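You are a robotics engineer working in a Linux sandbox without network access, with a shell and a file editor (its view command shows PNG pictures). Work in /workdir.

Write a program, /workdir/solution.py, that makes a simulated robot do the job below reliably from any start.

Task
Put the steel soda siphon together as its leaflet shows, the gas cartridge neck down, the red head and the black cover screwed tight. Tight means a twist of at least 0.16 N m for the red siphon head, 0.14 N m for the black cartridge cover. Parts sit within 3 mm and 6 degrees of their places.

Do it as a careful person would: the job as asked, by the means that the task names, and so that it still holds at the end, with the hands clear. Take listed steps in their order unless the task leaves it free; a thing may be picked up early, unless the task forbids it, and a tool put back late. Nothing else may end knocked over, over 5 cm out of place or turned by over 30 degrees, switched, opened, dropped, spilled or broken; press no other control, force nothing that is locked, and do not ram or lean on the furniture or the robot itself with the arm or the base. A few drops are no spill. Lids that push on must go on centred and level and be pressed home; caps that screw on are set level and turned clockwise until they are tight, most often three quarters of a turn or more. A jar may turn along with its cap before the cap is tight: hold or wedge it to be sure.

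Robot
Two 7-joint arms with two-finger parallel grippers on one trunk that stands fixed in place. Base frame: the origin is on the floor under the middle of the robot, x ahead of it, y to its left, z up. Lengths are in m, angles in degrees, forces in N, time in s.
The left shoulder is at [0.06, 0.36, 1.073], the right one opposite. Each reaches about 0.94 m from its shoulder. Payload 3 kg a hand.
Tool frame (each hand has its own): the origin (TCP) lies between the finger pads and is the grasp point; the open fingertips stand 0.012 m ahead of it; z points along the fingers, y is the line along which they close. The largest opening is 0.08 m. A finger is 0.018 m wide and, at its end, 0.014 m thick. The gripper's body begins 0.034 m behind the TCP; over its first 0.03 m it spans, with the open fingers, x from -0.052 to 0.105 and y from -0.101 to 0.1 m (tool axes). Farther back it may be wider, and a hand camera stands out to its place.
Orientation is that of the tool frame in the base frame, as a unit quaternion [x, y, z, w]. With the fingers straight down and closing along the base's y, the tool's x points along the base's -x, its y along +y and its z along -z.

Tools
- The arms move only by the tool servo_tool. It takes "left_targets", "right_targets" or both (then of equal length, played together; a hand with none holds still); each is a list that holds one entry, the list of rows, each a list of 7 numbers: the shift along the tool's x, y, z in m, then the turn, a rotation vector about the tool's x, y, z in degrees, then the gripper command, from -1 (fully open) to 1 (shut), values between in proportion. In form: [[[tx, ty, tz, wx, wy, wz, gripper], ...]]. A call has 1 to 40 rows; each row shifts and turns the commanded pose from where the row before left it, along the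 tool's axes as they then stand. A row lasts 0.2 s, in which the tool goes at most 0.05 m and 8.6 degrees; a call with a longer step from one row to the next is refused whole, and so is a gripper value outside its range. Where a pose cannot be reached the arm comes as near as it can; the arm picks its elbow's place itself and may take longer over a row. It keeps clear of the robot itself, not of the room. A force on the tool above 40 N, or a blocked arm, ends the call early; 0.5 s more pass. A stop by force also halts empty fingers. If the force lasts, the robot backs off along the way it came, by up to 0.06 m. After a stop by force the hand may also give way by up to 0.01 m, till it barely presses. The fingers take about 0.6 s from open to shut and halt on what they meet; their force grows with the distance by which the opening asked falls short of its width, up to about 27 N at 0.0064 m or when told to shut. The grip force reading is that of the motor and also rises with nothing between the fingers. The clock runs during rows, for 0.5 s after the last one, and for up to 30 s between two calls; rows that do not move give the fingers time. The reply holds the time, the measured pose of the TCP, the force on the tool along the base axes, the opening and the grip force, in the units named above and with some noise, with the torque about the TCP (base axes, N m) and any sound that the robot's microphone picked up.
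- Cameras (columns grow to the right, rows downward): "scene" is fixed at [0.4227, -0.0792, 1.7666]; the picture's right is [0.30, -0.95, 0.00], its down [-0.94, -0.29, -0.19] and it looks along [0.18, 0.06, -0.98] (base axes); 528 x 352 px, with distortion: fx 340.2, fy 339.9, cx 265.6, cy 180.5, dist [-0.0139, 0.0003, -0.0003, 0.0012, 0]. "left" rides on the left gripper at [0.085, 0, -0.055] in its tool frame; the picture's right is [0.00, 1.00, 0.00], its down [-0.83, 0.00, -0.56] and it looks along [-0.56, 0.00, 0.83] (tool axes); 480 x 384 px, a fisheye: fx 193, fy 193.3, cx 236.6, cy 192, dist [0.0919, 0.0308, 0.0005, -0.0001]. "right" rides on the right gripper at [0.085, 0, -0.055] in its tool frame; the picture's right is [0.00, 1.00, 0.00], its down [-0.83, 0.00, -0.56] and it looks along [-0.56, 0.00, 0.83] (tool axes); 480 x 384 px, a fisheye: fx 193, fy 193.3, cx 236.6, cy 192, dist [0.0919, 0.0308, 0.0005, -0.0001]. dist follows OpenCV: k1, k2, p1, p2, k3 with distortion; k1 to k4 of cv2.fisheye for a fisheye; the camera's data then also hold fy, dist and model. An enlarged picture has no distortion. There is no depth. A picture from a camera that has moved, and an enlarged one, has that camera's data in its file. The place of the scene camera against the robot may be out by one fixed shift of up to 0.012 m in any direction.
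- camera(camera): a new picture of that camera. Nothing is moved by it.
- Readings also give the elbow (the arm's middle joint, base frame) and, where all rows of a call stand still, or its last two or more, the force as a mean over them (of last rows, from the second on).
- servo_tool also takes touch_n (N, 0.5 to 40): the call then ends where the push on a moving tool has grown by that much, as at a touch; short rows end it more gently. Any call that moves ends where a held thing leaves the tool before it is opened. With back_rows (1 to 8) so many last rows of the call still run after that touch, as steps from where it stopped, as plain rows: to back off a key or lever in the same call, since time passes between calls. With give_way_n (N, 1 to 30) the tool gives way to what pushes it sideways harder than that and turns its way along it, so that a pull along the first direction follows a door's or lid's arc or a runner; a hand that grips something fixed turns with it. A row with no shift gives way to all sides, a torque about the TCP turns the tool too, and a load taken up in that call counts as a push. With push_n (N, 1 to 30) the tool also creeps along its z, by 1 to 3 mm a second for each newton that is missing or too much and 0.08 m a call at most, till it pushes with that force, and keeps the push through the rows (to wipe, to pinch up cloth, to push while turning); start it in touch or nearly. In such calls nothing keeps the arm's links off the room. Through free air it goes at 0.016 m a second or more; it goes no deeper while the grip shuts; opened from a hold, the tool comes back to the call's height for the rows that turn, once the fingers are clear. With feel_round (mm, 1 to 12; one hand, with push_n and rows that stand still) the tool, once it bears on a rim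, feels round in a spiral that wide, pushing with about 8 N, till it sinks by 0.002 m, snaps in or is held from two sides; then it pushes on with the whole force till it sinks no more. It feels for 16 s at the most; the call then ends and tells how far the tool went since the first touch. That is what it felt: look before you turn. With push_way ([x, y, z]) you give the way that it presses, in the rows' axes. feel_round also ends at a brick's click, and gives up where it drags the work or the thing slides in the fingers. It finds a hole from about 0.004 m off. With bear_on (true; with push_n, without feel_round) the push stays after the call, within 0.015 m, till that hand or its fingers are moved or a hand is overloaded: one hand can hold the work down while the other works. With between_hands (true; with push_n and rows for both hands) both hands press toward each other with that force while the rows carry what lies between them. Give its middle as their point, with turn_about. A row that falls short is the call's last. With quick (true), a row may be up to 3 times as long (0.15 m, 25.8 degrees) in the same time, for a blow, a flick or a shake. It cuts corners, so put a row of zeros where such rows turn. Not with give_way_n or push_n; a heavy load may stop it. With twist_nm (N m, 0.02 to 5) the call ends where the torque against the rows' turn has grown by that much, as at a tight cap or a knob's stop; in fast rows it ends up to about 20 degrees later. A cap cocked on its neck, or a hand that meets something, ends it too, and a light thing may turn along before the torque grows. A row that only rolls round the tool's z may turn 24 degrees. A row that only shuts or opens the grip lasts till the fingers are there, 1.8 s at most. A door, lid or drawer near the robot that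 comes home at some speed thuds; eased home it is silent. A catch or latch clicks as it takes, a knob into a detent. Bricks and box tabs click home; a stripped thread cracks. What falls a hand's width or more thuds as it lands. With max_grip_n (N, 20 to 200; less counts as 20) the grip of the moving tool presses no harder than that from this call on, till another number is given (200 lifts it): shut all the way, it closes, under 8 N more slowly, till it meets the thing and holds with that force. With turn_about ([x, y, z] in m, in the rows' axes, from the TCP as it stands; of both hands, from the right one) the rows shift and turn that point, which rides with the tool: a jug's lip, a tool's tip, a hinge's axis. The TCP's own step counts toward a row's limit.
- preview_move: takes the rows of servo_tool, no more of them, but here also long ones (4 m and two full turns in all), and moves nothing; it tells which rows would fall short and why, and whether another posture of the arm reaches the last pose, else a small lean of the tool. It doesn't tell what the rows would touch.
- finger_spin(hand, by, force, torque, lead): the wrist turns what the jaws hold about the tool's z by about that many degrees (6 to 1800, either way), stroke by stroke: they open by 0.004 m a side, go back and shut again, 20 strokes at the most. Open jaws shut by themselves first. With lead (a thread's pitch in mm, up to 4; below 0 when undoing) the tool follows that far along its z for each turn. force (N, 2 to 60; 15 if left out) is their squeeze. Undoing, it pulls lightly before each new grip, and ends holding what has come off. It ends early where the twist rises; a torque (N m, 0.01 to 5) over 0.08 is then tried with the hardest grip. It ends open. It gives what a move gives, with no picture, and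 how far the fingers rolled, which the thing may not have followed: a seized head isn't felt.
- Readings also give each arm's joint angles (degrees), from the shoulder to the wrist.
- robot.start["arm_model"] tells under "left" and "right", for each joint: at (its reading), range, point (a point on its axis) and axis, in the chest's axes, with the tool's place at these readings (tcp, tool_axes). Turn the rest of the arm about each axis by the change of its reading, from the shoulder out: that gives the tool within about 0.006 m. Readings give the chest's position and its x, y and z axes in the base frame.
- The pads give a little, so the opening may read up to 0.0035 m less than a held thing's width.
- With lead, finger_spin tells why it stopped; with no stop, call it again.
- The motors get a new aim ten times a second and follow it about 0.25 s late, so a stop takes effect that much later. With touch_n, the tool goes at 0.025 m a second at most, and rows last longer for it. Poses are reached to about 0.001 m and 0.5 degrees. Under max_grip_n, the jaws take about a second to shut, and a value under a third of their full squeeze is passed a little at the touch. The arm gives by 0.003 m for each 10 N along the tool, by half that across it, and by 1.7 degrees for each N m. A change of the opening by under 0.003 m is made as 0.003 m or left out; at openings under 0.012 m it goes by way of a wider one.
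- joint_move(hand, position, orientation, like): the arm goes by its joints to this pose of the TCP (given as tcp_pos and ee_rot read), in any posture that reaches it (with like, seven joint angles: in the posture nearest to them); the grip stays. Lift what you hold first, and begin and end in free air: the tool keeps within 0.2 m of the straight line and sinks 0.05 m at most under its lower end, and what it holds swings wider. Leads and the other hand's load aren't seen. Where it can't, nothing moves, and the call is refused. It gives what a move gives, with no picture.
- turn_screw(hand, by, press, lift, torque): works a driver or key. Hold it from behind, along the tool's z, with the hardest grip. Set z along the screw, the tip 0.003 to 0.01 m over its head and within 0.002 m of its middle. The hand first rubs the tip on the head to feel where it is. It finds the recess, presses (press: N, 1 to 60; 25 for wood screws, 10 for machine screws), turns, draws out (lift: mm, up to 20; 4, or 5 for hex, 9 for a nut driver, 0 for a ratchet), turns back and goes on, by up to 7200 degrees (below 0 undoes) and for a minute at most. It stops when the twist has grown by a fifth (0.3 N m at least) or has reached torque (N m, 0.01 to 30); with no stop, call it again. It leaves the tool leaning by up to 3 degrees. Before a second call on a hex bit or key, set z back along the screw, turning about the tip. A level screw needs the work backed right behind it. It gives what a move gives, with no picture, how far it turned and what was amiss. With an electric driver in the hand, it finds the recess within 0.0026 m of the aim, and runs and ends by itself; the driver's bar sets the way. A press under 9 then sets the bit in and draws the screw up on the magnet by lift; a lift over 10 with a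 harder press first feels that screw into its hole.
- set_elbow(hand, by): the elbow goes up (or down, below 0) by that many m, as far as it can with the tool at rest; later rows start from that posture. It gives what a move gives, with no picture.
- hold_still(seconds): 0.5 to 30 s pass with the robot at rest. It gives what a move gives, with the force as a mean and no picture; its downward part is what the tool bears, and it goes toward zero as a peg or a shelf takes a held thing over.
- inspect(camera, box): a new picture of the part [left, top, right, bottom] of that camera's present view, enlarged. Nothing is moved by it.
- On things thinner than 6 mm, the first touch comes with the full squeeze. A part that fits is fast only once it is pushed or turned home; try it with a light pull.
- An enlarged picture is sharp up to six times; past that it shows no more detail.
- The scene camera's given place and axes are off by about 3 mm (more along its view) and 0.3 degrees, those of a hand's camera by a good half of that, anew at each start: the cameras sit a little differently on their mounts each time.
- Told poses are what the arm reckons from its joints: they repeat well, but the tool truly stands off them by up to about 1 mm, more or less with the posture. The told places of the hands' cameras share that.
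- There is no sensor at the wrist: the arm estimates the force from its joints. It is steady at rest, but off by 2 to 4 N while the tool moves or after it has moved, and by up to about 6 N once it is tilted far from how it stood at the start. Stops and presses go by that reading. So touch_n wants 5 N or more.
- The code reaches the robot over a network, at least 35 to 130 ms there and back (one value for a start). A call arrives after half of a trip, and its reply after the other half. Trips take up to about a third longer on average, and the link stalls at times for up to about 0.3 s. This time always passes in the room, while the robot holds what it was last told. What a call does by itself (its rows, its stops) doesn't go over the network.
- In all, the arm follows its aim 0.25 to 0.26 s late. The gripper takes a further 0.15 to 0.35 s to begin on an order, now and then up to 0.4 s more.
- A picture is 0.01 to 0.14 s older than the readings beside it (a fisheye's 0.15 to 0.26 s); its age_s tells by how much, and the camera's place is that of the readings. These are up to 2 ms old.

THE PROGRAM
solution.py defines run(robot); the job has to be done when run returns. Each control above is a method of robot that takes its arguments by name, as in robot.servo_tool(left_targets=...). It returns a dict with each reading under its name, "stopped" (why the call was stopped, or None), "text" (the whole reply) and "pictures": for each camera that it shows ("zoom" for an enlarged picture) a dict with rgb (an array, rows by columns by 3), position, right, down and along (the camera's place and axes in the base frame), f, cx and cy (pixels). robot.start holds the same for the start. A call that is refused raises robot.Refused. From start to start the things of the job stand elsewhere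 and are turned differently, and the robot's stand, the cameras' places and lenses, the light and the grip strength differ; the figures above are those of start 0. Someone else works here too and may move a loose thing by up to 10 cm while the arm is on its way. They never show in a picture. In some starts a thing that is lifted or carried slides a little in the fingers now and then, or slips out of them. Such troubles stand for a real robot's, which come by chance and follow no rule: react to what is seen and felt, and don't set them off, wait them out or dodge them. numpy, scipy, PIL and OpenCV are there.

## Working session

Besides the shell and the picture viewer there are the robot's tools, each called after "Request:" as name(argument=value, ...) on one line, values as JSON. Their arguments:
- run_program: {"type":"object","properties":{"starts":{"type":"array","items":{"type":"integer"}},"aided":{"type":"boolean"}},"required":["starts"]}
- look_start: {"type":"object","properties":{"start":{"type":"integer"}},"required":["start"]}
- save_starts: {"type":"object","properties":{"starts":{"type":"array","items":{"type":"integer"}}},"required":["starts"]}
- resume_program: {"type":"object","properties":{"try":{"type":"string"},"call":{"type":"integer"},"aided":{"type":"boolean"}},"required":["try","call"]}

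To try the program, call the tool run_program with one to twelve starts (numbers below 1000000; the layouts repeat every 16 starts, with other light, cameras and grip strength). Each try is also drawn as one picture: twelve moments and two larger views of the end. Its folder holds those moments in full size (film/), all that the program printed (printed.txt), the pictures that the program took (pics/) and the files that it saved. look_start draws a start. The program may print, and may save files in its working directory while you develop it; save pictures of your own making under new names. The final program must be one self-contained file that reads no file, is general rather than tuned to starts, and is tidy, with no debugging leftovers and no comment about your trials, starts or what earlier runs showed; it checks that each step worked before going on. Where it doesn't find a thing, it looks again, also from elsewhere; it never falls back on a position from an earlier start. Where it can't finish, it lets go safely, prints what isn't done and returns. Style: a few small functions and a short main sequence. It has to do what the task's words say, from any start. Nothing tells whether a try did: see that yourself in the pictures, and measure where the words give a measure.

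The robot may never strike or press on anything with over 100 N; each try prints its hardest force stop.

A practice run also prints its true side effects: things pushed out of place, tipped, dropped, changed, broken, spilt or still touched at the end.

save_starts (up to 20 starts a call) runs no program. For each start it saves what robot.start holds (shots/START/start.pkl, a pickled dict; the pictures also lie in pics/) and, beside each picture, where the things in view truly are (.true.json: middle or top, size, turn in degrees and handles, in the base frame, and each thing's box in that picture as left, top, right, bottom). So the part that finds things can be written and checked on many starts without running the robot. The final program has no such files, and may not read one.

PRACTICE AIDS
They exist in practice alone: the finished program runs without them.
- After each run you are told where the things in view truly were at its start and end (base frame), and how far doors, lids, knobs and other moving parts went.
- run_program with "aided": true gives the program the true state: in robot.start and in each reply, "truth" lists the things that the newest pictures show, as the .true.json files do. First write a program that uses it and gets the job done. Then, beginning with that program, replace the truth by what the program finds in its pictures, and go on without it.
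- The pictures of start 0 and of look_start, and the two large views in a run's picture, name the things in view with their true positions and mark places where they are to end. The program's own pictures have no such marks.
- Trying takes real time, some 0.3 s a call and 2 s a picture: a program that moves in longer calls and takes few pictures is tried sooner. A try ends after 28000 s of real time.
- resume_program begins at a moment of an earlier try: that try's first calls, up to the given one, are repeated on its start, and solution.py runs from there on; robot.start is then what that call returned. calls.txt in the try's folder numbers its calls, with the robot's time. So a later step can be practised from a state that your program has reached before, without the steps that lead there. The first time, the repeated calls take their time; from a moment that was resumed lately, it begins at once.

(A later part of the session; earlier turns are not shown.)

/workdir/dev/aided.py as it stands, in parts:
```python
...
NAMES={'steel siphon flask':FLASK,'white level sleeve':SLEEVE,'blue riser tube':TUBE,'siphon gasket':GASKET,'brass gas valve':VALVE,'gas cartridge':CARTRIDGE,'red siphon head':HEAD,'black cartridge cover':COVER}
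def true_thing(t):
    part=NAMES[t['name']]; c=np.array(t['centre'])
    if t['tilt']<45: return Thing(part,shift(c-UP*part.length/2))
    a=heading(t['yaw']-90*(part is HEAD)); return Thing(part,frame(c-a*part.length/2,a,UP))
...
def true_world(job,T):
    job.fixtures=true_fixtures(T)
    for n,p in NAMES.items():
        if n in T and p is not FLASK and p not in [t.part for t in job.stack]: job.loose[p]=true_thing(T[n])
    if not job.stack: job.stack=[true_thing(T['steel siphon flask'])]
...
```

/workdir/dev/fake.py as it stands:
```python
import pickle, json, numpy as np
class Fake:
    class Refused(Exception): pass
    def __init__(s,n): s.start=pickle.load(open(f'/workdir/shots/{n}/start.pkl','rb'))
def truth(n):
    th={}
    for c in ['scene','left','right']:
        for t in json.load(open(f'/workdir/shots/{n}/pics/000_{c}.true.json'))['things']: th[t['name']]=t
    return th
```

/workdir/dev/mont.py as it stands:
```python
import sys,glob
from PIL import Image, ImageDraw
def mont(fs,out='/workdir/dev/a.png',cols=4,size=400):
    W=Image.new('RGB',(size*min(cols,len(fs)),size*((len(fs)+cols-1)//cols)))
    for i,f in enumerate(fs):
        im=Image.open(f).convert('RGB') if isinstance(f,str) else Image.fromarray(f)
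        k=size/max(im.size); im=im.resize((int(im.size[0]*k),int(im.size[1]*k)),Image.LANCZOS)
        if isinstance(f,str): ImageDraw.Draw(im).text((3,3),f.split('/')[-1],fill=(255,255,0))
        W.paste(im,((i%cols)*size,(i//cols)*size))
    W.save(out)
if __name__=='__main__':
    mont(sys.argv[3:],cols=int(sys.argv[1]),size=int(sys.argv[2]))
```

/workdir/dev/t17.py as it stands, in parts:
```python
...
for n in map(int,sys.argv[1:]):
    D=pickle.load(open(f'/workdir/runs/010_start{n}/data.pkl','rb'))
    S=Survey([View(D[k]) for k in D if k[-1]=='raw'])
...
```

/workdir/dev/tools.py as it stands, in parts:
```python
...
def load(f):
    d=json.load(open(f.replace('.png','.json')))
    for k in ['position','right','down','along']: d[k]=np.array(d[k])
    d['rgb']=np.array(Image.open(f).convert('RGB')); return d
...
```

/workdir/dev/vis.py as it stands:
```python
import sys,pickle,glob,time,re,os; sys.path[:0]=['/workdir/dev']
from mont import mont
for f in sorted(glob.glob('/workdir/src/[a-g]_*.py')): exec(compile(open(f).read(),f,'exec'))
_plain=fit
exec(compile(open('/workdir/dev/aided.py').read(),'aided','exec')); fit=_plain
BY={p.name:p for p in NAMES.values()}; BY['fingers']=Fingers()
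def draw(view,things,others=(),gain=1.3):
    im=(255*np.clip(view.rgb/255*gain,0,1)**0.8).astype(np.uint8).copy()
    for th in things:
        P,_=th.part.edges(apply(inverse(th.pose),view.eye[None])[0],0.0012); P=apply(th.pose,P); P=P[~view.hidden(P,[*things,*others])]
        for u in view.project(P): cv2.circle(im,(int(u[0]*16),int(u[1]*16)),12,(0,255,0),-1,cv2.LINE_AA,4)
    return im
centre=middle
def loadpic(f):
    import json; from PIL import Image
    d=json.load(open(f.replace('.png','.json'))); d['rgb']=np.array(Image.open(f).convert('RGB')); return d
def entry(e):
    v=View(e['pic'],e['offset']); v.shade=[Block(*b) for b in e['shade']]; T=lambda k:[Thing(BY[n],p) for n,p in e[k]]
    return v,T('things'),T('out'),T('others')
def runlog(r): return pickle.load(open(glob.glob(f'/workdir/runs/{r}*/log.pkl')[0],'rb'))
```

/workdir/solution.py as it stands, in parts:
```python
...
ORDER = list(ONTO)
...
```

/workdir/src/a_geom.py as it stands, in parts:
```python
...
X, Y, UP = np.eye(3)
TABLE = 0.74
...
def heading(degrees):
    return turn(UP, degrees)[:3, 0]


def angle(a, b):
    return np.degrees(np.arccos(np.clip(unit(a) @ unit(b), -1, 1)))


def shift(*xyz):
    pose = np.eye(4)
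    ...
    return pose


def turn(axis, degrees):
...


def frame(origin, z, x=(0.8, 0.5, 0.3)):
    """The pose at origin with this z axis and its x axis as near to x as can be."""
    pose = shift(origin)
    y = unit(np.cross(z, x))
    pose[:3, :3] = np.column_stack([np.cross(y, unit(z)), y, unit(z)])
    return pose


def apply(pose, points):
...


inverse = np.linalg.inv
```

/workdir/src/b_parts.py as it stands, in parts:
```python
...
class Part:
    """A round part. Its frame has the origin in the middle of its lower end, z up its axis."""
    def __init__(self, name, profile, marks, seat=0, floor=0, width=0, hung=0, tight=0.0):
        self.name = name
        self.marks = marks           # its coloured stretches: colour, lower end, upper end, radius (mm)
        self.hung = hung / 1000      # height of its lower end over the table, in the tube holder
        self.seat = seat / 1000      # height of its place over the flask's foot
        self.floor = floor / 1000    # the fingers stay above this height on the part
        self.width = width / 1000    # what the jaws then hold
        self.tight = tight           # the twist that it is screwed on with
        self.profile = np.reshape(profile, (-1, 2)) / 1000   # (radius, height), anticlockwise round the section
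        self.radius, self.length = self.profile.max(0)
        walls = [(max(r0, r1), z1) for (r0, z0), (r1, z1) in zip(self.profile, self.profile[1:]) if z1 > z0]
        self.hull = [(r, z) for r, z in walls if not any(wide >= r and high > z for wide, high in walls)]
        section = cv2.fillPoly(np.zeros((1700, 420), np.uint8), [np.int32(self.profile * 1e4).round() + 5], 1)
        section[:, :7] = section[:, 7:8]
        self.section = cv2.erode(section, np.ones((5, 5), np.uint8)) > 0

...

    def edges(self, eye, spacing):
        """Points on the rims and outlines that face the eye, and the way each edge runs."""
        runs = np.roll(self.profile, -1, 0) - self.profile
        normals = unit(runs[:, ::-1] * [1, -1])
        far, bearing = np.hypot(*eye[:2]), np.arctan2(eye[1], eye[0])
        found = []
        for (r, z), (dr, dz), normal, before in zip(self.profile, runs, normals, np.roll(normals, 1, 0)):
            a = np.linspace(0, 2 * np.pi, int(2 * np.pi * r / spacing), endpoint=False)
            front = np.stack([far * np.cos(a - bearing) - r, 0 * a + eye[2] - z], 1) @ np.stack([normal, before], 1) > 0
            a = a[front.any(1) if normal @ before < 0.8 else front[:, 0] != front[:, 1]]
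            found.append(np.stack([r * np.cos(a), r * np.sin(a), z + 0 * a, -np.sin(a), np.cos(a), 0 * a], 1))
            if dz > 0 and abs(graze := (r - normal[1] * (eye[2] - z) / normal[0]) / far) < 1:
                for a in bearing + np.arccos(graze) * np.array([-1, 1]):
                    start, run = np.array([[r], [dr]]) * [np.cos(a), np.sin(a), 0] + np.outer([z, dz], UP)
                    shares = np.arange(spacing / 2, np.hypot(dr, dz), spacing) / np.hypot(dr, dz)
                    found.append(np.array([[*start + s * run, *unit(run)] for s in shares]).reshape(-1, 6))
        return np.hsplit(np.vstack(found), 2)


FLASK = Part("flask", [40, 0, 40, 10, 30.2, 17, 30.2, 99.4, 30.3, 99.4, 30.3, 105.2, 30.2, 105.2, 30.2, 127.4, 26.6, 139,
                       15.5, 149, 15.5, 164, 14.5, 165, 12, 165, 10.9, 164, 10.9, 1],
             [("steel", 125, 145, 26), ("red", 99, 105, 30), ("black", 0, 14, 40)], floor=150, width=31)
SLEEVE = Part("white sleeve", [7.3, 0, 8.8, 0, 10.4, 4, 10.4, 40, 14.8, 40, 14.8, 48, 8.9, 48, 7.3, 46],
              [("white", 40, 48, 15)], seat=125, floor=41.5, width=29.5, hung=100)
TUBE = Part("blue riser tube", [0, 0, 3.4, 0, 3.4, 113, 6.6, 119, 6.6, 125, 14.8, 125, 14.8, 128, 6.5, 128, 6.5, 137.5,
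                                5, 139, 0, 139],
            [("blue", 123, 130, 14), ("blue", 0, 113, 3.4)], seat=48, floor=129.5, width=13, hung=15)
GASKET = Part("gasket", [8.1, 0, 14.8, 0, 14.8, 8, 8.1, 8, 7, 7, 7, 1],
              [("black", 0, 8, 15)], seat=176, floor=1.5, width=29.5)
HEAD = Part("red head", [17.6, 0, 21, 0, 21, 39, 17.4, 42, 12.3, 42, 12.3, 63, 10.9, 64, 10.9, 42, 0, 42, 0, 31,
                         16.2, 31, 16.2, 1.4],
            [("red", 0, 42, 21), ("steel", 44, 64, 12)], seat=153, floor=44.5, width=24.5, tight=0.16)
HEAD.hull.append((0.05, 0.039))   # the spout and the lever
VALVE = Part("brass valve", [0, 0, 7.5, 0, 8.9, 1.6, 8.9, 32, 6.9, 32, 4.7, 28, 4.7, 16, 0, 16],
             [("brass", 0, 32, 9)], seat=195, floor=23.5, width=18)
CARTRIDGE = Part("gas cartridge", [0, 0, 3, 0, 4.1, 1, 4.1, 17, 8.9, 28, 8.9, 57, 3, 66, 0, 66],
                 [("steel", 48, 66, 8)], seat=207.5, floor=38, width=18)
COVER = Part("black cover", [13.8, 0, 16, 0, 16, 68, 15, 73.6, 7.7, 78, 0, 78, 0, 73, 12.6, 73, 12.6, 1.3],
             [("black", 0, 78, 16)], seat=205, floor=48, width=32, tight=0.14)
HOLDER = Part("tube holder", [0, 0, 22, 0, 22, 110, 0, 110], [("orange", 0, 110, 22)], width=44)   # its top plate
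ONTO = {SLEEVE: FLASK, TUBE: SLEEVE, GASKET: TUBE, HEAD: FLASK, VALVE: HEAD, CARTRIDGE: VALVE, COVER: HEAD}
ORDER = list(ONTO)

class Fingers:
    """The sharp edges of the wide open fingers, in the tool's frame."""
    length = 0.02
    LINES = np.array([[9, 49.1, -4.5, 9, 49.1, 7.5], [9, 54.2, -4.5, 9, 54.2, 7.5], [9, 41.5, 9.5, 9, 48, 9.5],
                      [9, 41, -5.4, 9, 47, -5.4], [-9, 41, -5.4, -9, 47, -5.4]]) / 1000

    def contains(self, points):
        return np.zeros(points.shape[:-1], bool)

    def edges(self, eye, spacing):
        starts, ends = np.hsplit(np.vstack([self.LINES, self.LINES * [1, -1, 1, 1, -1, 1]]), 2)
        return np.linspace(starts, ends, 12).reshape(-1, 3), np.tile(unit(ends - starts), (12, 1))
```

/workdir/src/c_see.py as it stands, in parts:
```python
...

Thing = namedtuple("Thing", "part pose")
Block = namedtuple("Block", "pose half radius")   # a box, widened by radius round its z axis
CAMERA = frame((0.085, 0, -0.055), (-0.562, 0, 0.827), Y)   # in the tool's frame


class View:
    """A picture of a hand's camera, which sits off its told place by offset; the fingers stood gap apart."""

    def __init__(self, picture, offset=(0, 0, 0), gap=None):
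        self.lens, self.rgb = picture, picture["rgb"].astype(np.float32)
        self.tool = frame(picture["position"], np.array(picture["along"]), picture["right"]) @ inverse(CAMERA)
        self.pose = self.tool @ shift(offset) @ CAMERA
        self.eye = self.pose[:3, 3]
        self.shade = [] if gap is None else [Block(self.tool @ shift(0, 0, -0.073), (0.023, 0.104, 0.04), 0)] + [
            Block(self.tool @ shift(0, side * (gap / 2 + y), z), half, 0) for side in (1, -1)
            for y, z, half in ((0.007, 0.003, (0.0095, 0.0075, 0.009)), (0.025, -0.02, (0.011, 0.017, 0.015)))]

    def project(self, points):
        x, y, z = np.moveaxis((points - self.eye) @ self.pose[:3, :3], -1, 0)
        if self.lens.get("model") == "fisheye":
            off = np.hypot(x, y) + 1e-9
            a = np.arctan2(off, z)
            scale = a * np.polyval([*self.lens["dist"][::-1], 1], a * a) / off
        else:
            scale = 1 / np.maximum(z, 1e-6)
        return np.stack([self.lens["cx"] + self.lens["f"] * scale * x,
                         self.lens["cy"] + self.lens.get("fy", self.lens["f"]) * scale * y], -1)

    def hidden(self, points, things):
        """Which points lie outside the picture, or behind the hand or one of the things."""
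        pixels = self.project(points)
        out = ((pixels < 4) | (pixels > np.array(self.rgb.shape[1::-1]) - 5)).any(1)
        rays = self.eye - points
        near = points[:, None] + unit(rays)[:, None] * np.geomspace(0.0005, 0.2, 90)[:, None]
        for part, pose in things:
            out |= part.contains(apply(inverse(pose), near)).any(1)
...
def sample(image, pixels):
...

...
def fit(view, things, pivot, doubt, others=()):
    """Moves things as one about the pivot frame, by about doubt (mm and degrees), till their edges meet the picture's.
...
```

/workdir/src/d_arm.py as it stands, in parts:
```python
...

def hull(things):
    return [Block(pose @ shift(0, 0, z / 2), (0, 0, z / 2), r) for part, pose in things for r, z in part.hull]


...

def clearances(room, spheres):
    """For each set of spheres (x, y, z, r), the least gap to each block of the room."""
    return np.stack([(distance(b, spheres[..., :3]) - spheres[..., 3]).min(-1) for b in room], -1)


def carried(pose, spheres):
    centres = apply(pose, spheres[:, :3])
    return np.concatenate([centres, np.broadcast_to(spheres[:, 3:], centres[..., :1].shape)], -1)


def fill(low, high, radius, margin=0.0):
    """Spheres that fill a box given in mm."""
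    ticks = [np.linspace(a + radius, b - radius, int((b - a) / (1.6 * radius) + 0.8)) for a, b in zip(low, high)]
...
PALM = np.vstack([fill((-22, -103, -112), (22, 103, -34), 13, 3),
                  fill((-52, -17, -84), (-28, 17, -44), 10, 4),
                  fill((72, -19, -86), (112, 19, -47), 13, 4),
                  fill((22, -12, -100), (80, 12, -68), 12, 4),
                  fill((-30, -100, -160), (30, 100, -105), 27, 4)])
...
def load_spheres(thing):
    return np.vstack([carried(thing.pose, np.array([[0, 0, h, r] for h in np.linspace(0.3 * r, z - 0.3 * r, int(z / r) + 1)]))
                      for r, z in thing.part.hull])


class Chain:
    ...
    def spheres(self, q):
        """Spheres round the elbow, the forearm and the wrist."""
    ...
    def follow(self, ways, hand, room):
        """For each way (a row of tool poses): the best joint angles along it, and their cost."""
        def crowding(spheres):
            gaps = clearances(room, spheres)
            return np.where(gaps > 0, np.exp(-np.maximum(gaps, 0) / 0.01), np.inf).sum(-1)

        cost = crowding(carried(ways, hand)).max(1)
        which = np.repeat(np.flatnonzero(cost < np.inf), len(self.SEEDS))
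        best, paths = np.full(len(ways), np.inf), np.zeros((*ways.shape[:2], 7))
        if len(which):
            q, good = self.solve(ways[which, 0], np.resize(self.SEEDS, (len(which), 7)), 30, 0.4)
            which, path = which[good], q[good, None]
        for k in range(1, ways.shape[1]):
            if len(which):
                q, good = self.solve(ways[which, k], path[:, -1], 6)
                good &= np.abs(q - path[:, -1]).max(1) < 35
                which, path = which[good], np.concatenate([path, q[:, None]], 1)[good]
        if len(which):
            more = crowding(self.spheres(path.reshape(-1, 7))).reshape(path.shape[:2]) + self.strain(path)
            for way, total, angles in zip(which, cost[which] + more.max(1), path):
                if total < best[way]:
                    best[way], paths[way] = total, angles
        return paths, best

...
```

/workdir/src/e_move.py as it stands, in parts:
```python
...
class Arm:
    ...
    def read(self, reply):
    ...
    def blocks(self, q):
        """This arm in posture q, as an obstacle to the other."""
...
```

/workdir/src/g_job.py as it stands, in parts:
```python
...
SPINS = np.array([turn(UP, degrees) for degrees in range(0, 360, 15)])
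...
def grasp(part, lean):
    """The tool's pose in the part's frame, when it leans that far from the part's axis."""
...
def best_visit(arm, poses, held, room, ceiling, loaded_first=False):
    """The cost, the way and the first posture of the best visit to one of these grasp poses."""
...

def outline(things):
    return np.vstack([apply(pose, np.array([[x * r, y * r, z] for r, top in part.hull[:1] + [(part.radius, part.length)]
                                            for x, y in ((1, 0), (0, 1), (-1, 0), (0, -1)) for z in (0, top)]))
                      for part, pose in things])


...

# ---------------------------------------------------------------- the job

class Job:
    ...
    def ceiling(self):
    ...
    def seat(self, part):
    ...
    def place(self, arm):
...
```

View /workdir/dev/a.png

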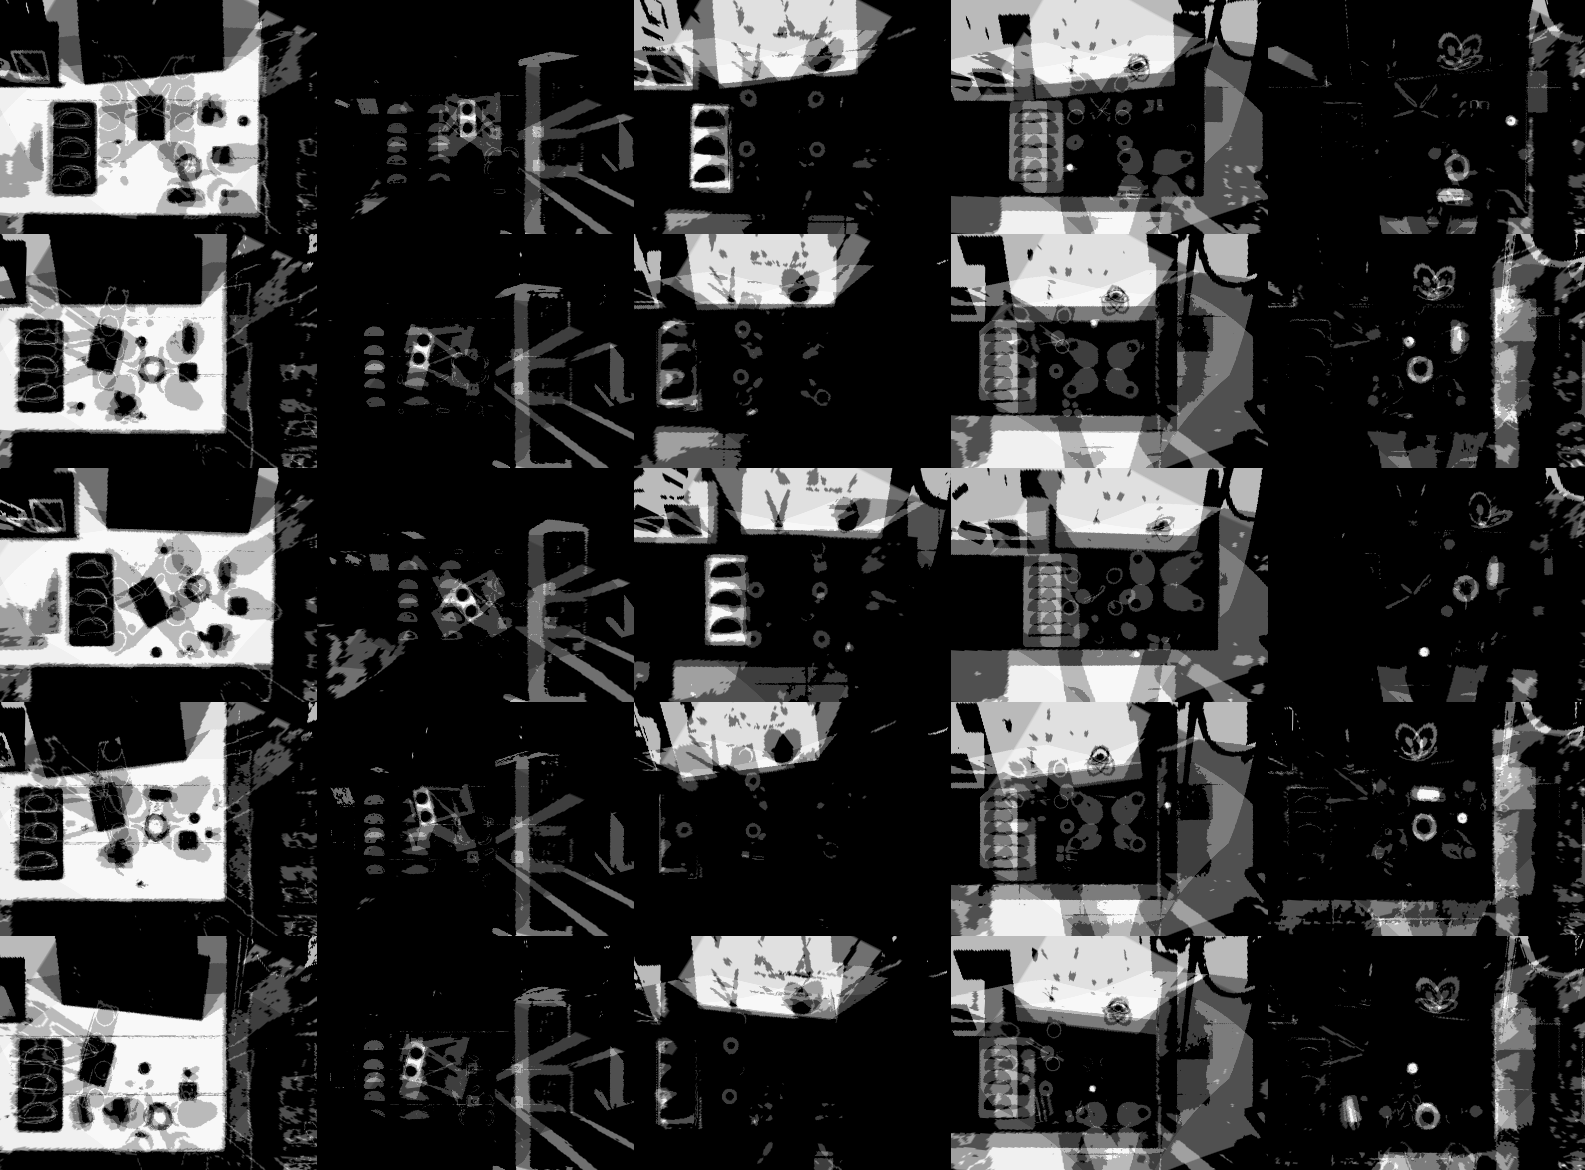

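```bash
cd /workdir && cp -r src src_old1 && python3 - <<'E'
s=open('src/a_geom.py').read()
s+='''Thing = namedtuple("Thing", "part pose")


class Block(namedtuple("Block", "pose half radius", defaults=[0])):
    """A box, widened by radius round its z axis."""

    def distance(self, points):
        local = np.abs((points - self.pose[:3, 3]) @ self.pose[:3, :3]) - self.half
        side = np.hypot(np.maximum(local[..., 0], 0), np.maximum(local[..., 1], 0)) - self.radius
        return np.hypot(np.maximum(side, 0), np.maximum(local[..., 2], 0))

    def moved(self, pose):
        return self._replace(pose=pose @ self.pose)

    def corners(self, margin=0.0):
        box = np.array(list(itertools.product((1, -1), repeat=3))) * self.half
        return apply(self.pose, np.vstack([box + (self.radius + margin) * heading(yaw) for yaw in range(0, 360, 30)]))


def rod(low, high, radius):
    return Block(shift(0, 0, (low + high) / 2), (0, 0, (high - low) / 2), radius)


def hull(things):
    return [block.moved(pose) for part, pose in things for block in part.hull]


def outline(things):
    return np.vstack([block.corners() for block in hull(things)])


def middle(thing):
    return apply(thing.pose, np.array([[0, 0, thing.part.length / 2]]))[0]

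'''
open('src/a_geom.py','w').write(s)
s=open('src/b_parts.py').read()
s=s.replace('''        self.marks = marks           # its coloured stretches: colour, lower end, upper end, radius (mm)
''','''        self.marks = [(colour, rod(*np.array(sizes) / 1000)) for colour, *sizes in marks]   # its coloured stretches
''')
s=s.replace("self.hull = [(r, z) for r, z in walls","self.hull = [rod(0, z, r) for r, z in walls")
s=s.replace("HEAD.hull.append((0.05, 0.039))","HEAD.hull.append(rod(0, 0.039, 0.05))")
s=s.replace('''HOLDER = Part("tube holder", [0, 0, 22, 0, 22, 110, 0, 110], [("orange", 0, 110, 22)], width=44)   # its top plate
''','')
s=s.replace('''    def edges(self, eye, spacing):
        """Points''','''    def stances(self):
        """The poses in which it may rest with its middle over a point of the table."""
        r, z = (self.profile - [0, self.length / 2]).T
        height, tilt = min(((r * heading(t)[0] + z * heading(t)[1]).max(), t) for t in range(-10, 11))
        lying = shift(0, 0, height) @ turn(Y, 90 + tilt) @ shift(0, 0, -self.length / 2)
        return [shift(0, 0, z) for z in {0, self.hung}] + [spin @ lying for spin in spins(6) if self not in (FLASK, GASKET)]

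    def edges(self, eye, spacing):
        """Points''')
s=s.replace('''class Fingers:''','''class Holder:
    """The wooden stand in which the sleeve and the tube hang."""
    name, length, floor, width = "tube holder", 0.14, 0.126, 0.044
    hull = [Block(shift(0, 0, 0.006), (0.065, 0.04, 0.006)), Block(shift(0, 0, 0.07), (0.056, 0.022, 0.07))]
    marks = [("orange", hull[0]), ("orange", Block(shift(0, 0, 0.138), (0.055, 0.022, 0.002)))]

    def contains(self, points):
        return np.any([block.distance(points) == 0 for block in self.hull], 0)

    def stances(self):
        return spins(3)[:60]


HOLDER = Holder()


class Fingers:''')
open('src/b_parts.py','w').write(s)
s=open('src/a_geom.py').read()
s=s.replace('''def frame(''','''def spins(step):
    return np.array([turn(UP, degrees) for degrees in range(0, 360, step)])


def frame(''')
open('src/a_geom.py','w').write(s)
s=open('src/c_see.py').read()
s=s.replace('''Thing = namedtuple("Thing", "part pose")
Block = namedtuple("Block", "pose half radius")   # a box, widened by radius round its z axis
''','')
s=s.replace("(0.023, 0.104, 0.04), 0)]","(0.023, 0.104, 0.04))]").replace("z), half, 0) for","z), half) for")
open('src/c_see.py','w').write(s)
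s=open('src/d_arm.py').read()
a=s.index('def hull(things)'); b=s.index('def clearances')
s=s[:a]+s[b:]
s=s.replace("(distance(b, spheres[..., :3])","(b.distance(spheres[..., :3])")
s=s.replace("for r, z in thing.part.hull])","for r, z in [(b.radius, 2 * b.half[2]) for b in thing.part.hull]])")
open('src/d_arm.py','w').write(s)
s=open('src/g_job.py').read()
a=s.index('def outline(things)'); b=s.index('# ---------------------------------------------------------------- the job')
s=s[:a]+s[b:]
open('src/g_job.py','w').write(s)
E
cat > src/f_survey.py <<'E'


# ---------------------------------------------------------------- finding things

CELL = 0.003
GRID = np.stack(np.meshgrid(np.arange(0.42, 1.12, CELL), np.arange(-0.45, 0.5, CELL), TABLE, indexing="ij"), -1)[:, :, 0]
TINTS = np.float32([[1 / 3, 1 / 3, 1 / 3], [0.895, -0.005, -0.89], [0.665, -1.115, 0.45]])
COLOURS = {   # the limits of brightness, warmth and redness, against those of the table
    "wood": ((-9, -0.1, -0.1), (0.6, 0.1, 0.1)),
    "orange": ((-0.5, 0.1, -0.1), (0.7, 0.45, 0.15)),
    "brass": ((-9, 0.27, -9), (9, 9, -0.06)),
    "red": ((-9, -9, 0.17), (9, 9, 9)),
    "blue": ((-9, -9, -9), (9, -0.65, 9)),
    "black": ((-9, -0.65, -0.15), (-0.1, -0.13, 0.15)),
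    "steel": ((-0.2, -0.65, -0.15), (9, -0.13, 0.15)),
    "white": ((0.5, -0.65, -0.15), (9, -0.13, 0.15))}


def patches(mask, cells):
    """The mask without what is narrower than that many cells."""
    return ndimage.binary_opening(mask, np.ones((cells, cells)))


class Survey:
    """What several wide pictures of the table show together."""

    def __init__(self, views):
        self.views, self.tints, self.valid, self.counts = views, [], [], {}
        for view in views:
            tints = np.log(cv2.GaussianBlur(view.rgb, None, 0.6) + 8) @ TINTS.T
            self.tints.append(tints - np.median(sample(tints, view.project(GRID[55:145, 100:215])), (0, 1)))
            rows, columns = np.indices(tints.shape[:2])
            self.valid.append(np.float32((rows < 238) & (np.hypot(rows - view.lens["cy"], columns - view.lens["cx"]) < 228)))
        wood = patches(self.share("wood", 0) > 0.5, 5)
        self.table = np.outer(*(np.maximum.accumulate(wood.mean(axis) > 0.2) for axis in (1, 0)))
        self.leaflets = patches(self.table & (self.share("wood", 0) < 0.3) & (GRID[..., 0] > 0.85), 21)

    def count(self, colour, height):
        """For each cell: how many pictures see this colour at that height over it, and how many see the place."""
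        key = colour, round(height, 3)
        if key not in self.counts:
            layers = [sample(np.dstack([(cv2.inRange(tints, *COLOURS[colour]) > 0) * valid, valid]), view.project(GRID + height * UP))
                      for view, tints, valid in zip(self.views, self.tints, self.valid)]
            self.counts[key] = np.moveaxis(sum(layers), 2, 0)
        return self.counts[key]

    def share(self, colour, height):
        coloured, seen = self.count(colour, height)
        return coloured / (seen + 0.5)

    def strike(self, things):
        """Leaves out of the pictures what is known already."""
        self.counts = {}
        for (view, valid), block in itertools.product(zip(self.views, self.valid), hull(things)):
            cv2.fillConvexPoly(valid, cv2.convexHull(np.int32(view.project(block.corners(0.005)).round())), 0)

    def match(self, part, stance):
        """For each cell: how well the part's colours fill their places there, and end where they should."""
        around = np.dstack([*np.mgrid[-35:36, -35:36] * CELL, np.zeros((71, 71))])
        score = 0
        for colour, mark in part.marks:
            height = (stance @ mark.pose)[2, 3]
            away = mark.moved(stance).distance(around + height * UP)
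            inside, halo = away < 0.001, (away > 0.005) & (away < 0.014)
            score += cv2.filter2D(self.share(colour, height) ** 2, -1, inside / inside.sum() - 1.5 * halo / halo.sum())
        return score / len(part.marks)

    def candidates(self, part):
        """The likeliest places of the part, best first."""
        stances = part.stances()
        scores = np.array([self.match(part, stance) for stance in stances])
        best = scores.max(0) * (self.table & ~self.leaflets)
        for _ in range(3):
            cell = np.unravel_index(best.argmax(), best.shape)
            self.score = best[cell]  #DEV
            if best[cell] > 0.08:
                yield Thing(part, shift(GRID[cell]) @ stances[scores[(..., *cell)].argmax()])
            best[np.linalg.norm(GRID - GRID[cell], axis=2) < 0.03] = 0


class Clutter:
    """All else that stands on the table: low things, and the leaflets that lean back behind them."""

    def __init__(self, survey):
        wood, seen = survey.count("wood", 0.003)
        self.low = patches(survey.table & (wood < 0.35 * seen - 0.2), 4)
        self.table = survey.table
        self.heights = np.maximum(0.036 * self.low, np.minimum(2.1 * CELL * ndimage.distance_transform_edt(survey.leaflets), 0.28))
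        self.gaps = ndimage.distance_transform_edt(np.arange(0.002, 0.4, 2 * CELL) > self.heights[::2, ::2, None], 2 * CELL)

    def distance(self, points):
        cells = np.moveaxis((points - GRID[0, 0]) / (2 * CELL), -1, 0)
        return ndimage.map_coordinates(self.gaps, cells, order=1, mode="nearest")


def settle(views, thing, doubt, others):
    """Fits a resting thing to the views, either end first if it lies; returns it and the best view's support."""
    lying = thing.pose[2, 2] < 0.7
    pivot = shift(middle(thing))
    ends = [thing, Thing(thing.part, pivot @ turn(UP, 180) @ inverse(pivot) @ thing.pose)][:1 + lying]
    doubt = (doubt, doubt, 0.7, 0.5, 0.5, 1.5 * doubt * lying + 0.01)
    fits = [[fit(view, [end], pivot, doubt, others) for view in views] for end in ends]
    print("   ends", [[round(f[1], 2) for f in end] for end in fits])  #DEV
    (seen,), support = max(max(fits, key=lambda end: sum(f[1] for f in end)), key=lambda f: f[1])
    return seen, support
E
cat > dev/t16.py <<'E'
from vis import *
import io,contextlib
rows=[]
for n in map(int,sys.argv[1:]):
    D=pickle.load(open(f'/workdir/runs/010_start{n}/data.pkl','rb')); T=D['truth']; t=time.time()
    S=Survey([View(D[k]) for k in D if k[-1]=='raw']); line=f'{n} '
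    def cands(p): return [(c,S.score) for c in S.candidates(p)]+[(None,0)]*2
    c=cands(HOLDER); h=c[0][0]; e=(middle(h)-T['tube holder']['centre'])[:2]*1000
    line+=f"holder {c[0][1]:.2f}/{c[1][1]:.2f} {np.linalg.norm(e):.0f}mm {angle(h.pose[:3,0],heading(T['tube holder']['yaw']+90))%180:.0f}|"
    known=[h]
    for part in (SLEEVE,TUBE,FLASK,HEAD,COVER,VALVE,GASKET,CARTRIDGE):
        name=[k for k in NAMES if NAMES[k] is part][0]; tr=true_thing(T[name])
        c=cands(part); th=c[0][0]
        o=io.StringIO()
        with contextlib.redirect_stdout(o): th2,q=settle([View(D[1,a,name],gap=0.08) for a in ('left','right')],th,5,known)
        line+=f"\n   {part.name[-5:]} {c[0][1]:.2f}/{c[1][1]:.2f} {np.linalg.norm(middle(th)-middle(tr))*1000:.0f}>{np.linalg.norm(middle(th2)-middle(tr))*1000:.0f}mm {angle(th2.pose[:3,2],tr.pose[:3,2]):.0f} "+o.getvalue().strip()[5:].replace('np.float64','').replace('(','').replace(')','').replace(' ','')
        known.append(th2); S.strike(known if part is TUBE else [th2])
    print(line.replace('\n  ','|'),round(time.time()-t,1))
    C=Clutter(S); im=np.dstack([C.heights*900,C.low*120,C.table*80]); rows.append(im[::-1,::-1])
mont([np.clip(r,0,255).astype(np.uint8) for r in rows],cols=4,size=400)
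E
cd dev && python3 t16.py 16 17 18 19 20 21 22 23
```

```text
16 holder 0.30/0.23 1mm 2|| leeve 0.51/0.51 318>318mm 83 [[0.0,0.0],[0.0,0.0]]|  tube 0.32/0.12 1>3mm 0 [[0.77,0.82]]| flask 0.23/0.00 3>6mm 0 [[0.75,0.75]]|  head 0.41/0.22 4>5mm 0 [[0.63,0.69],[0.29,0.28]]| cover 0.48/0.22 5>5mm 1 [[0.63,0.33],[0.73,0.66]]| valve 0.36/0.24 3>2mm 0 [[0.0,0.76]]| asket 0.46/0.09 2>6mm 0 [[0.78,0.77]]| ridge 0.68/0.41 2>3mm 0 [[0.82,0.79]] 4.8
17 holder 0.21/0.14 6mm 179|| leeve 0.43/0.33 3>4mm 0 [[0.79,0.83]]|  tube 0.29/0.10 1>3mm 0 [[0.79,0.84]]| flask 0.20/0.00 2>3mm 0 [[0.73,0.76]]|  head 0.27/0.22 4>5mm 0 [[0.63,0.63]]| cover 0.60/0.27 3>3mm 0 [[0.75,0.7],[0.49,0.65]]| valve 0.44/0.21 1>2mm 0 [[0.77,0.76]]| asket 0.37/0.00 1>3mm 0 [[0.82,0.0]]| ridge 0.51/0.39 1>3mm 0 [[0.69,0.67]] 4.5
18 holder 0.26/0.21 3mm 0|| leeve 0.49/0.48 276>276mm 83 [[0.0,0.0],[0.0,0.0]]|  tube 0.28/0.11 1>2mm 0 [[0.81,0.8]]| flask 0.19/0.00 1>1mm 0 [[0.72,0.73]]|  head 0.46/0.24 2>3mm 0 [[0.65,0.69],[0.23,0.26]]| cover 0.59/0.29 2>3mm 0 [[0.53,0.48],[0.68,0.64]]| valve 0.46/0.15 1>1mm 0 [[0.71,0.82]]| asket 0.50/0.00 0>1mm 0 [[0.69,0.73]]| ridge 0.54/0.45 1>3mm 0 [[0.74,0.68]] 4.6
19 holder 0.22/0.16 4mm 1|| leeve 0.46/0.46 327>327mm 83 [[0.0,0.0],[0.0,0.0]]|  tube 0.32/0.00 2>2mm 0 [[0.82,0.83]]| flask 0.22/0.00 1>2mm 0 [[0.74,0.74]]|  head 0.41/0.25 4>2mm 1 [[0.63,0.77],[0.31,0.22]]| cover 0.52/0.25 5>2mm 2 [[0.73,0.79],[0.44,0.55]]| valve 0.47/0.00 2>1mm 0 [[0.72,0.73]]| asket 0.57/0.00 2>1mm 0 [[0.85,0.85]]| ridge 0.66/0.36 1>1mm 0 [[0.75,0.76]] 4.2
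20 holder 0.33/0.24 4mm 1|| leeve 0.50/0.42 0>2mm 0 [[0.86,0.86]]|  tube 0.33/0.00 2>2mm 0 [[0.82,0.83]]| flask 0.23/0.00 1>4mm 0 [[0.7,0.63]]|  head 0.50/0.26 1>5mm 0 [[0.7,0.7],[0.26,0.2]]| cover 0.57/0.28 4>3mm 0 [[0.69,0.66],[0.52,0.51]]| valve 0.54/0.17 1>2mm 0 [[0.81,0.75]]| asket 0.50/0.00 1>2mm 0 [[0.8,0.76]]| ridge 0.52/0.39 2>2mm 0 [[0.77,0.79]] 4.7
21 holder 0.21/0.17 2mm 1|| leeve 0.40/0.39 1>1mm 0 [[0.81,0.84]]|  tube 0.32/0.12 1>2mm 0 [[0.87,0.84]]| flask 0.22/0.00 2>3mm 0 [[0.77,0.75]]|  head 0.40/0.23 5>4mm 1 [[0.76,0.7],[0.23,0.26]]| cover 0.65/0.30 4>2mm 0 [[0.66,0.52],[0.82,0.78]]| valve 0.44/0.25 1>1mm 0 [[0.87,0.76]]| asket 0.56/0.00 0>1mm 0 [[0.84,0.89]]| ridge 0.53/0.43 1>1mm 0 [[0.72,0.79]] 4.7
22 holder 0.29/0.21 2mm 179|| leeve 0.41/0.36 2>1mm 0 [[0.84,0.88]]|  tube 0.33/0.09 1>1mm 0 [[0.83,0.87]]| flask 0.18/0.00 2>3mm 0 [[0.76,0.75]]|  head 0.40/0.24 1>2mm 0 [[0.76,0.71],[0.2,0.21]]| cover 0.50/0.23 1>1mm 0 [[0.67,0.79],[0.41,0.53]]| valve 0.38/0.24 2>3mm 0 [[0.86,0.77]]| asket 0.58/0.00 1>1mm 0 [[0.85,0.86]]| ridge 0.58/0.41 0>1mm 0 [[0.6,0.78]] 4.8
23 holder 0.32/0.22 3mm 178|| leeve 0.58/0.45 1>2mm 0 [[0.84,0.88]]|  tube 0.31/0.10 1>1mm 0 [[0.83,0.82]]| flask 0.23/0.09 3>2mm 0 [[0.73,0.71]]|  head 0.30/0.20 22>3mm 0 [[0.0,0.44],[0.0,0.73]]| cover 0.60/0.28 4>1mm 0 [[0.66,0.71],[0.45,0.64]]| valve 0.41/0.32 4>2mm 0 [[0.8,0.75]]| asket 0.47/0.00 1>1mm 0 [[0.0,0.79]]| ridge 0.59/0.42 1>1mm 0 [[0.59,0.75]] 4.5
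```

View /workdir/dev/a.png

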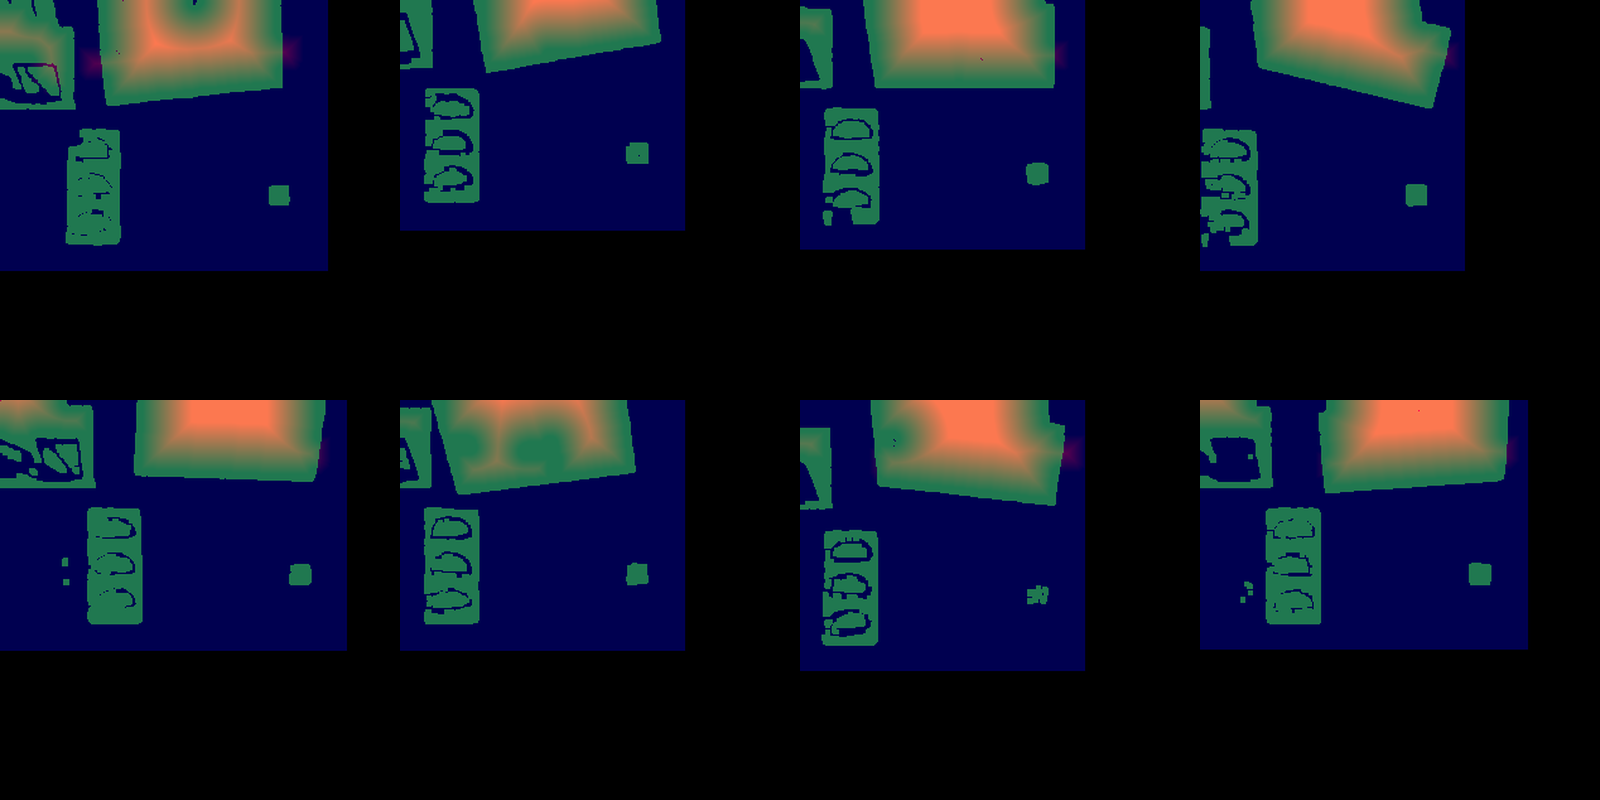

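```bash
cd /workdir && python3 - <<'E'
s=open('src/f_survey.py').read()
a=s.index('        wood = patches('); b=s.index('    def count(')
s=s[:a]+'''        wood = ndimage.gaussian_filter(self.share("wood", 0), 2)
        self.table = np.outer(*(np.maximum.accumulate((wood > 0.5).mean(axis) > 0.2) for axis in (1, 0)))
        covered = ndimage.binary_fill_holes(self.table & (wood < 0.4))
        self.leaflets = patches(covered & (GRID[..., 0] > 0.85), 21)
        self.free = self.table & ~self.leaflets & ~patches(covered & (self.share("orange", 0.138) < 0.7), 35)

'''+s[b:]
s=s.replace("scores.max(0) * (self.table & ~self.leaflets)","scores.max(0) * self.free")
s=s.replace("np.minimum(2.1 * CELL * ndimage.distance_transform_edt(survey.leaflets), 0.28))","np.minimum(2.2 * CELL * survey.leaflets.cumsum(0), 0.28))")
s=s.replace("self.low = patches(survey.table & (wood < 0.35 * seen - 0.2), 4)","self.low = patches(survey.table & (ndimage.gaussian_filter(wood - 0.45 * seen, 1) < -0.2), 4)")
open('src/f_survey.py','w').write(s)
s=open('src/d_arm.py').read()
a=s.index('def clearances'); b=s.index('def carried')
s=s[:a]+'''def clearances(room, spheres):
    """For each set of spheres (x, y, z, r), the least gap to each thing in the room; wide gaps only roughly."""
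    centres = spheres[..., :3].mean(-2)
    reach = (np.linalg.norm(spheres[..., :3] - centres[..., None, :], axis=-1) + spheres[..., 3]).max(-1)
    gaps = np.stack([block.distance(centres) - reach for block in room])
    for block, gap in zip(room, gaps):
        near = spheres[gap < 0.04]
        gap[gap < 0.04] = (block.distance(near[..., :3]) - near[..., 3]).min(-1)
    return np.moveaxis(gaps, 0, -1)


'''+s[b:]
s=s.replace('''        cost = crowding(carried(ways, hand)).max(1)
''','''        cost = np.zeros(len(ways))
        for k in np.argsort(ways[0, :, 2, 3]):
            cost[cost < np.inf] = np.maximum(cost[cost < np.inf], crowding(carried(ways[cost < np.inf, k], hand)))
''')
open('src/d_arm.py','w').write(s)
E
cd dev && python3 t16.py 16 18 19 21 | cut -c1-200
cat > t18.py <<'E'
from vis import *
from fake import Fake,truth
def leans(part,rng):
    return [l for l in rng if clearances(hull([Thing(part,inverse(grasp(part,l)))]),PALM[None]).min()>0]
def opts(job,thing,room,rng,ceil):
    out=[]
    for arm in job.arms:
        o=job.arms[arm is job.arms[0]]
        for l in leans(thing.part,rng):
            held=Thing(thing.part,inverse(grasp(thing.part,l)))
            c=best_visit(arm,thing.pose@SPINS@inverse(held.pose),held,room+o.blocks(o.rest),ceil)[0]
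            if c<np.inf: out.append((arm.name[0],l,c))
    return out
if __name__=='__main__':
  print({p.name[-5:]:(min(leans(p,range(-180,181,15))),max(leans(p,range(-180,181,15)))) for p in ORDER})
  for n in map(int,sys.argv[1:]):
    job=Job(Fake(n)); T=truth(n); true_world(job,T); t=time.time(); line=''
    hold=job.fixtures[1:3] if 'tube holder' in T else []; fx=[b for b in job.fixtures if not any(b is h for h in hold)]
    for part in ORDER:
        if part not in job.loose: line+=f' {part.name[-4:]}:unseen'; job.stack.append(Thing(part,job.seat(part))); continue
        th=job.loose.pop(part); F,H,P=hull(job.stack),hold,hull(job.loose.values()); c=job.ceiling()
        def best(room,rng):
            o=opts(job,th,fx+room,rng,c); return o and min(o,key=lambda o:o[2])
        D=range(-60,61,15); A=range(-150,151,15)
        b=best(F+H+P,D)
        if not b or b[2]>3:
            line+=f'\n   {part.name[-5:]}: '
            for tag,room,rng in (('dir',F+H+P,D),('any',F+H+P,A),('-F',H+P,D),('-Fany',H+P,A),('-H',F+P,D),('-Hany',F+P,A),('-P',F+H,D),('-all',[],D)):
                b=best(room,rng); line+=f'{tag} {b[0]}{b[1]}/{b[2]:.1f} | ' if b else ''
        job.stack.append(Thing(part,job.seat(part)))
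    print(n,round(time.time()-t),'s',line,flush=True)
E
export OMP_NUM_THREADS=1 OPENBLAS_NUM_THREADS=1; (python3 t18.py 0 1 2 3 4 5 6 7 > o1.txt 2>&1 &  python3 t18.py 8 9 10 11 12 13 14 15 > o2.txt 2>&1; wait); cat o1.txt; tail -n +2 o2.txt
```

```text
16 holder 0.30/0.23 1mm 2|| leeve 0.47/0.44 297>297mm 83 [[0.0,0.0],[0.0,0.0]]|  tube 0.32/0.12 1>3mm 0 [[0.77,0.82]]| flask 0.23/0.00 3>6mm 0 [[0.75,0.75]]|  head 0.41/0.24 4>5mm 0 [[0.63,0.69],[0.29
18 holder 0.26/0.21 3mm 0|| leeve 0.46/0.41 1>2mm 0 [[0.84,0.85]]|  tube 0.28/0.11 2>2mm 0 [[0.8,0.81]]| flask 0.19/0.00 1>1mm 0 [[0.72,0.73]]|  head 0.46/0.24 2>3mm 0 [[0.65,0.69],[0.23,0.26]]| cover
19 holder 0.22/0.16 4mm 1|| leeve 0.40/0.38 1>2mm 0 [[0.84,0.84]]|  tube 0.32/0.00 2>2mm 0 [[0.82,0.83]]| flask 0.22/0.00 1>2mm 0 [[0.74,0.74]]|  head 0.41/0.25 4>2mm 1 [[0.63,0.77],[0.31,0.22]]| cove
21 holder 0.21/0.17 2mm 1|| leeve 0.40/0.39 1>1mm 0 [[0.81,0.84]]|  tube 0.32/0.12 1>2mm 0 [[0.87,0.84]]| flask 0.22/0.00 2>3mm 0 [[0.77,0.75]]|  head 0.40/0.20 5>4mm 1 [[0.76,0.7],[0.23,0.26]]| cover
{'leeve': (-120, 135), ' tube': (-120, 105), 'asket': (-180, 180), ' head': (-75, 75), 'valve': (-180, 180), 'ridge': (-135, 135), 'cover': (-120, 120)}
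0 10 s 
    head: 
   cover: -F l60/0.8 | -Fany l90/0.6 | -all l60/0.8 | 
1 13 s 
   ridge: -H l30/0.8 | -Hany l30/0.8 | -all l30/0.6 | 
   cover: 
2 17 s 
   asket: -F l-30/1.6 | -Fany l-30/1.6 | -H l-45/3.2 | -Hany l-45/3.2 | -all l15/1.0 | 
   ridge: -F l-45/1.0 | -Fany l-45/1.0 | -H l-45/2.7 | -Hany l-45/2.7 | -all l30/0.5 | 
   cover: -F l60/1.9 | -Fany r75/1.0 | -all l60/1.9 | 
3 10 s 
   valve: -F l15/1.0 | -Fany l15/1.0 | -all l15/0.3 | 
4 14 s 
    head: any l75/1.6 | -Fany l75/1.6 | -Hany l75/1.6 | -P l45/1.0 | -all l45/0.9 | 
   valve: -F r-60/5.8 | -Fany r-60/5.8 | -H l-60/2.8 | -Hany l-60/2.8 | -all l-45/2.0 | 
   cover: -F r60/3.1 | -Fany r-90/0.7 | -all r60/3.1 | 
5 6 s 
   cover: 
6 9 s 
    head: dir r45/4.2 | any r45/4.2 | -F r45/1.1 | -Fany r75/0.8 | -H r45/4.2 | -Hany r45/4.2 | -P r45/4.0 | -all r45/1.0 | 
   cover: any l90/1.5 | -Fany l90/1.5 | -H l60/1.4 | -Hany l75/1.0 | -all l60/1.4 | 
7 14 s 
   valve: -F r-30/0.8 | -Fany r-30/0.8 | -H l-60/2.4 | -Hany l-60/2.4 | -all r-30/0.6 | 
   cover: -F r60/1.2 | -Fany r75/1.0 | -all r60/1.2 | 
8 6 s 
9 8 s 
   cover: -Fany r90/0.9 | 
10 8 s 
   cover: any r120/1.0 | -F l45/1.1 | -Fany l-90/0.6 | -Hany r120/1.0 | -all l45/1.1 | 
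11 14 s 
   asket: -H l30/2.4 | -Hany l30/2.4 | -all l-45/2.4 | 
    head: -Fany r75/1.4 | -P l60/4.6 | -all l-60/0.6 | 
   cover: any l90/1.1 | -Fany l90/1.0 | -Hany l90/0.7 | 
12 5 s 
13 9 s 
    head: -all r60/0.9 | 
   cover: any r90/3.3 | -F r60/2.7 | -Fany r-90/0.7 | -Hany r90/3.3 | -all r60/2.7 | 
14 6 s 
15 7 s 
    head: any l75/1.5 | -F r60/0.7 | -Fany l75/0.5 | -Hany l75/1.5 | -all r60/0.7 | 
```

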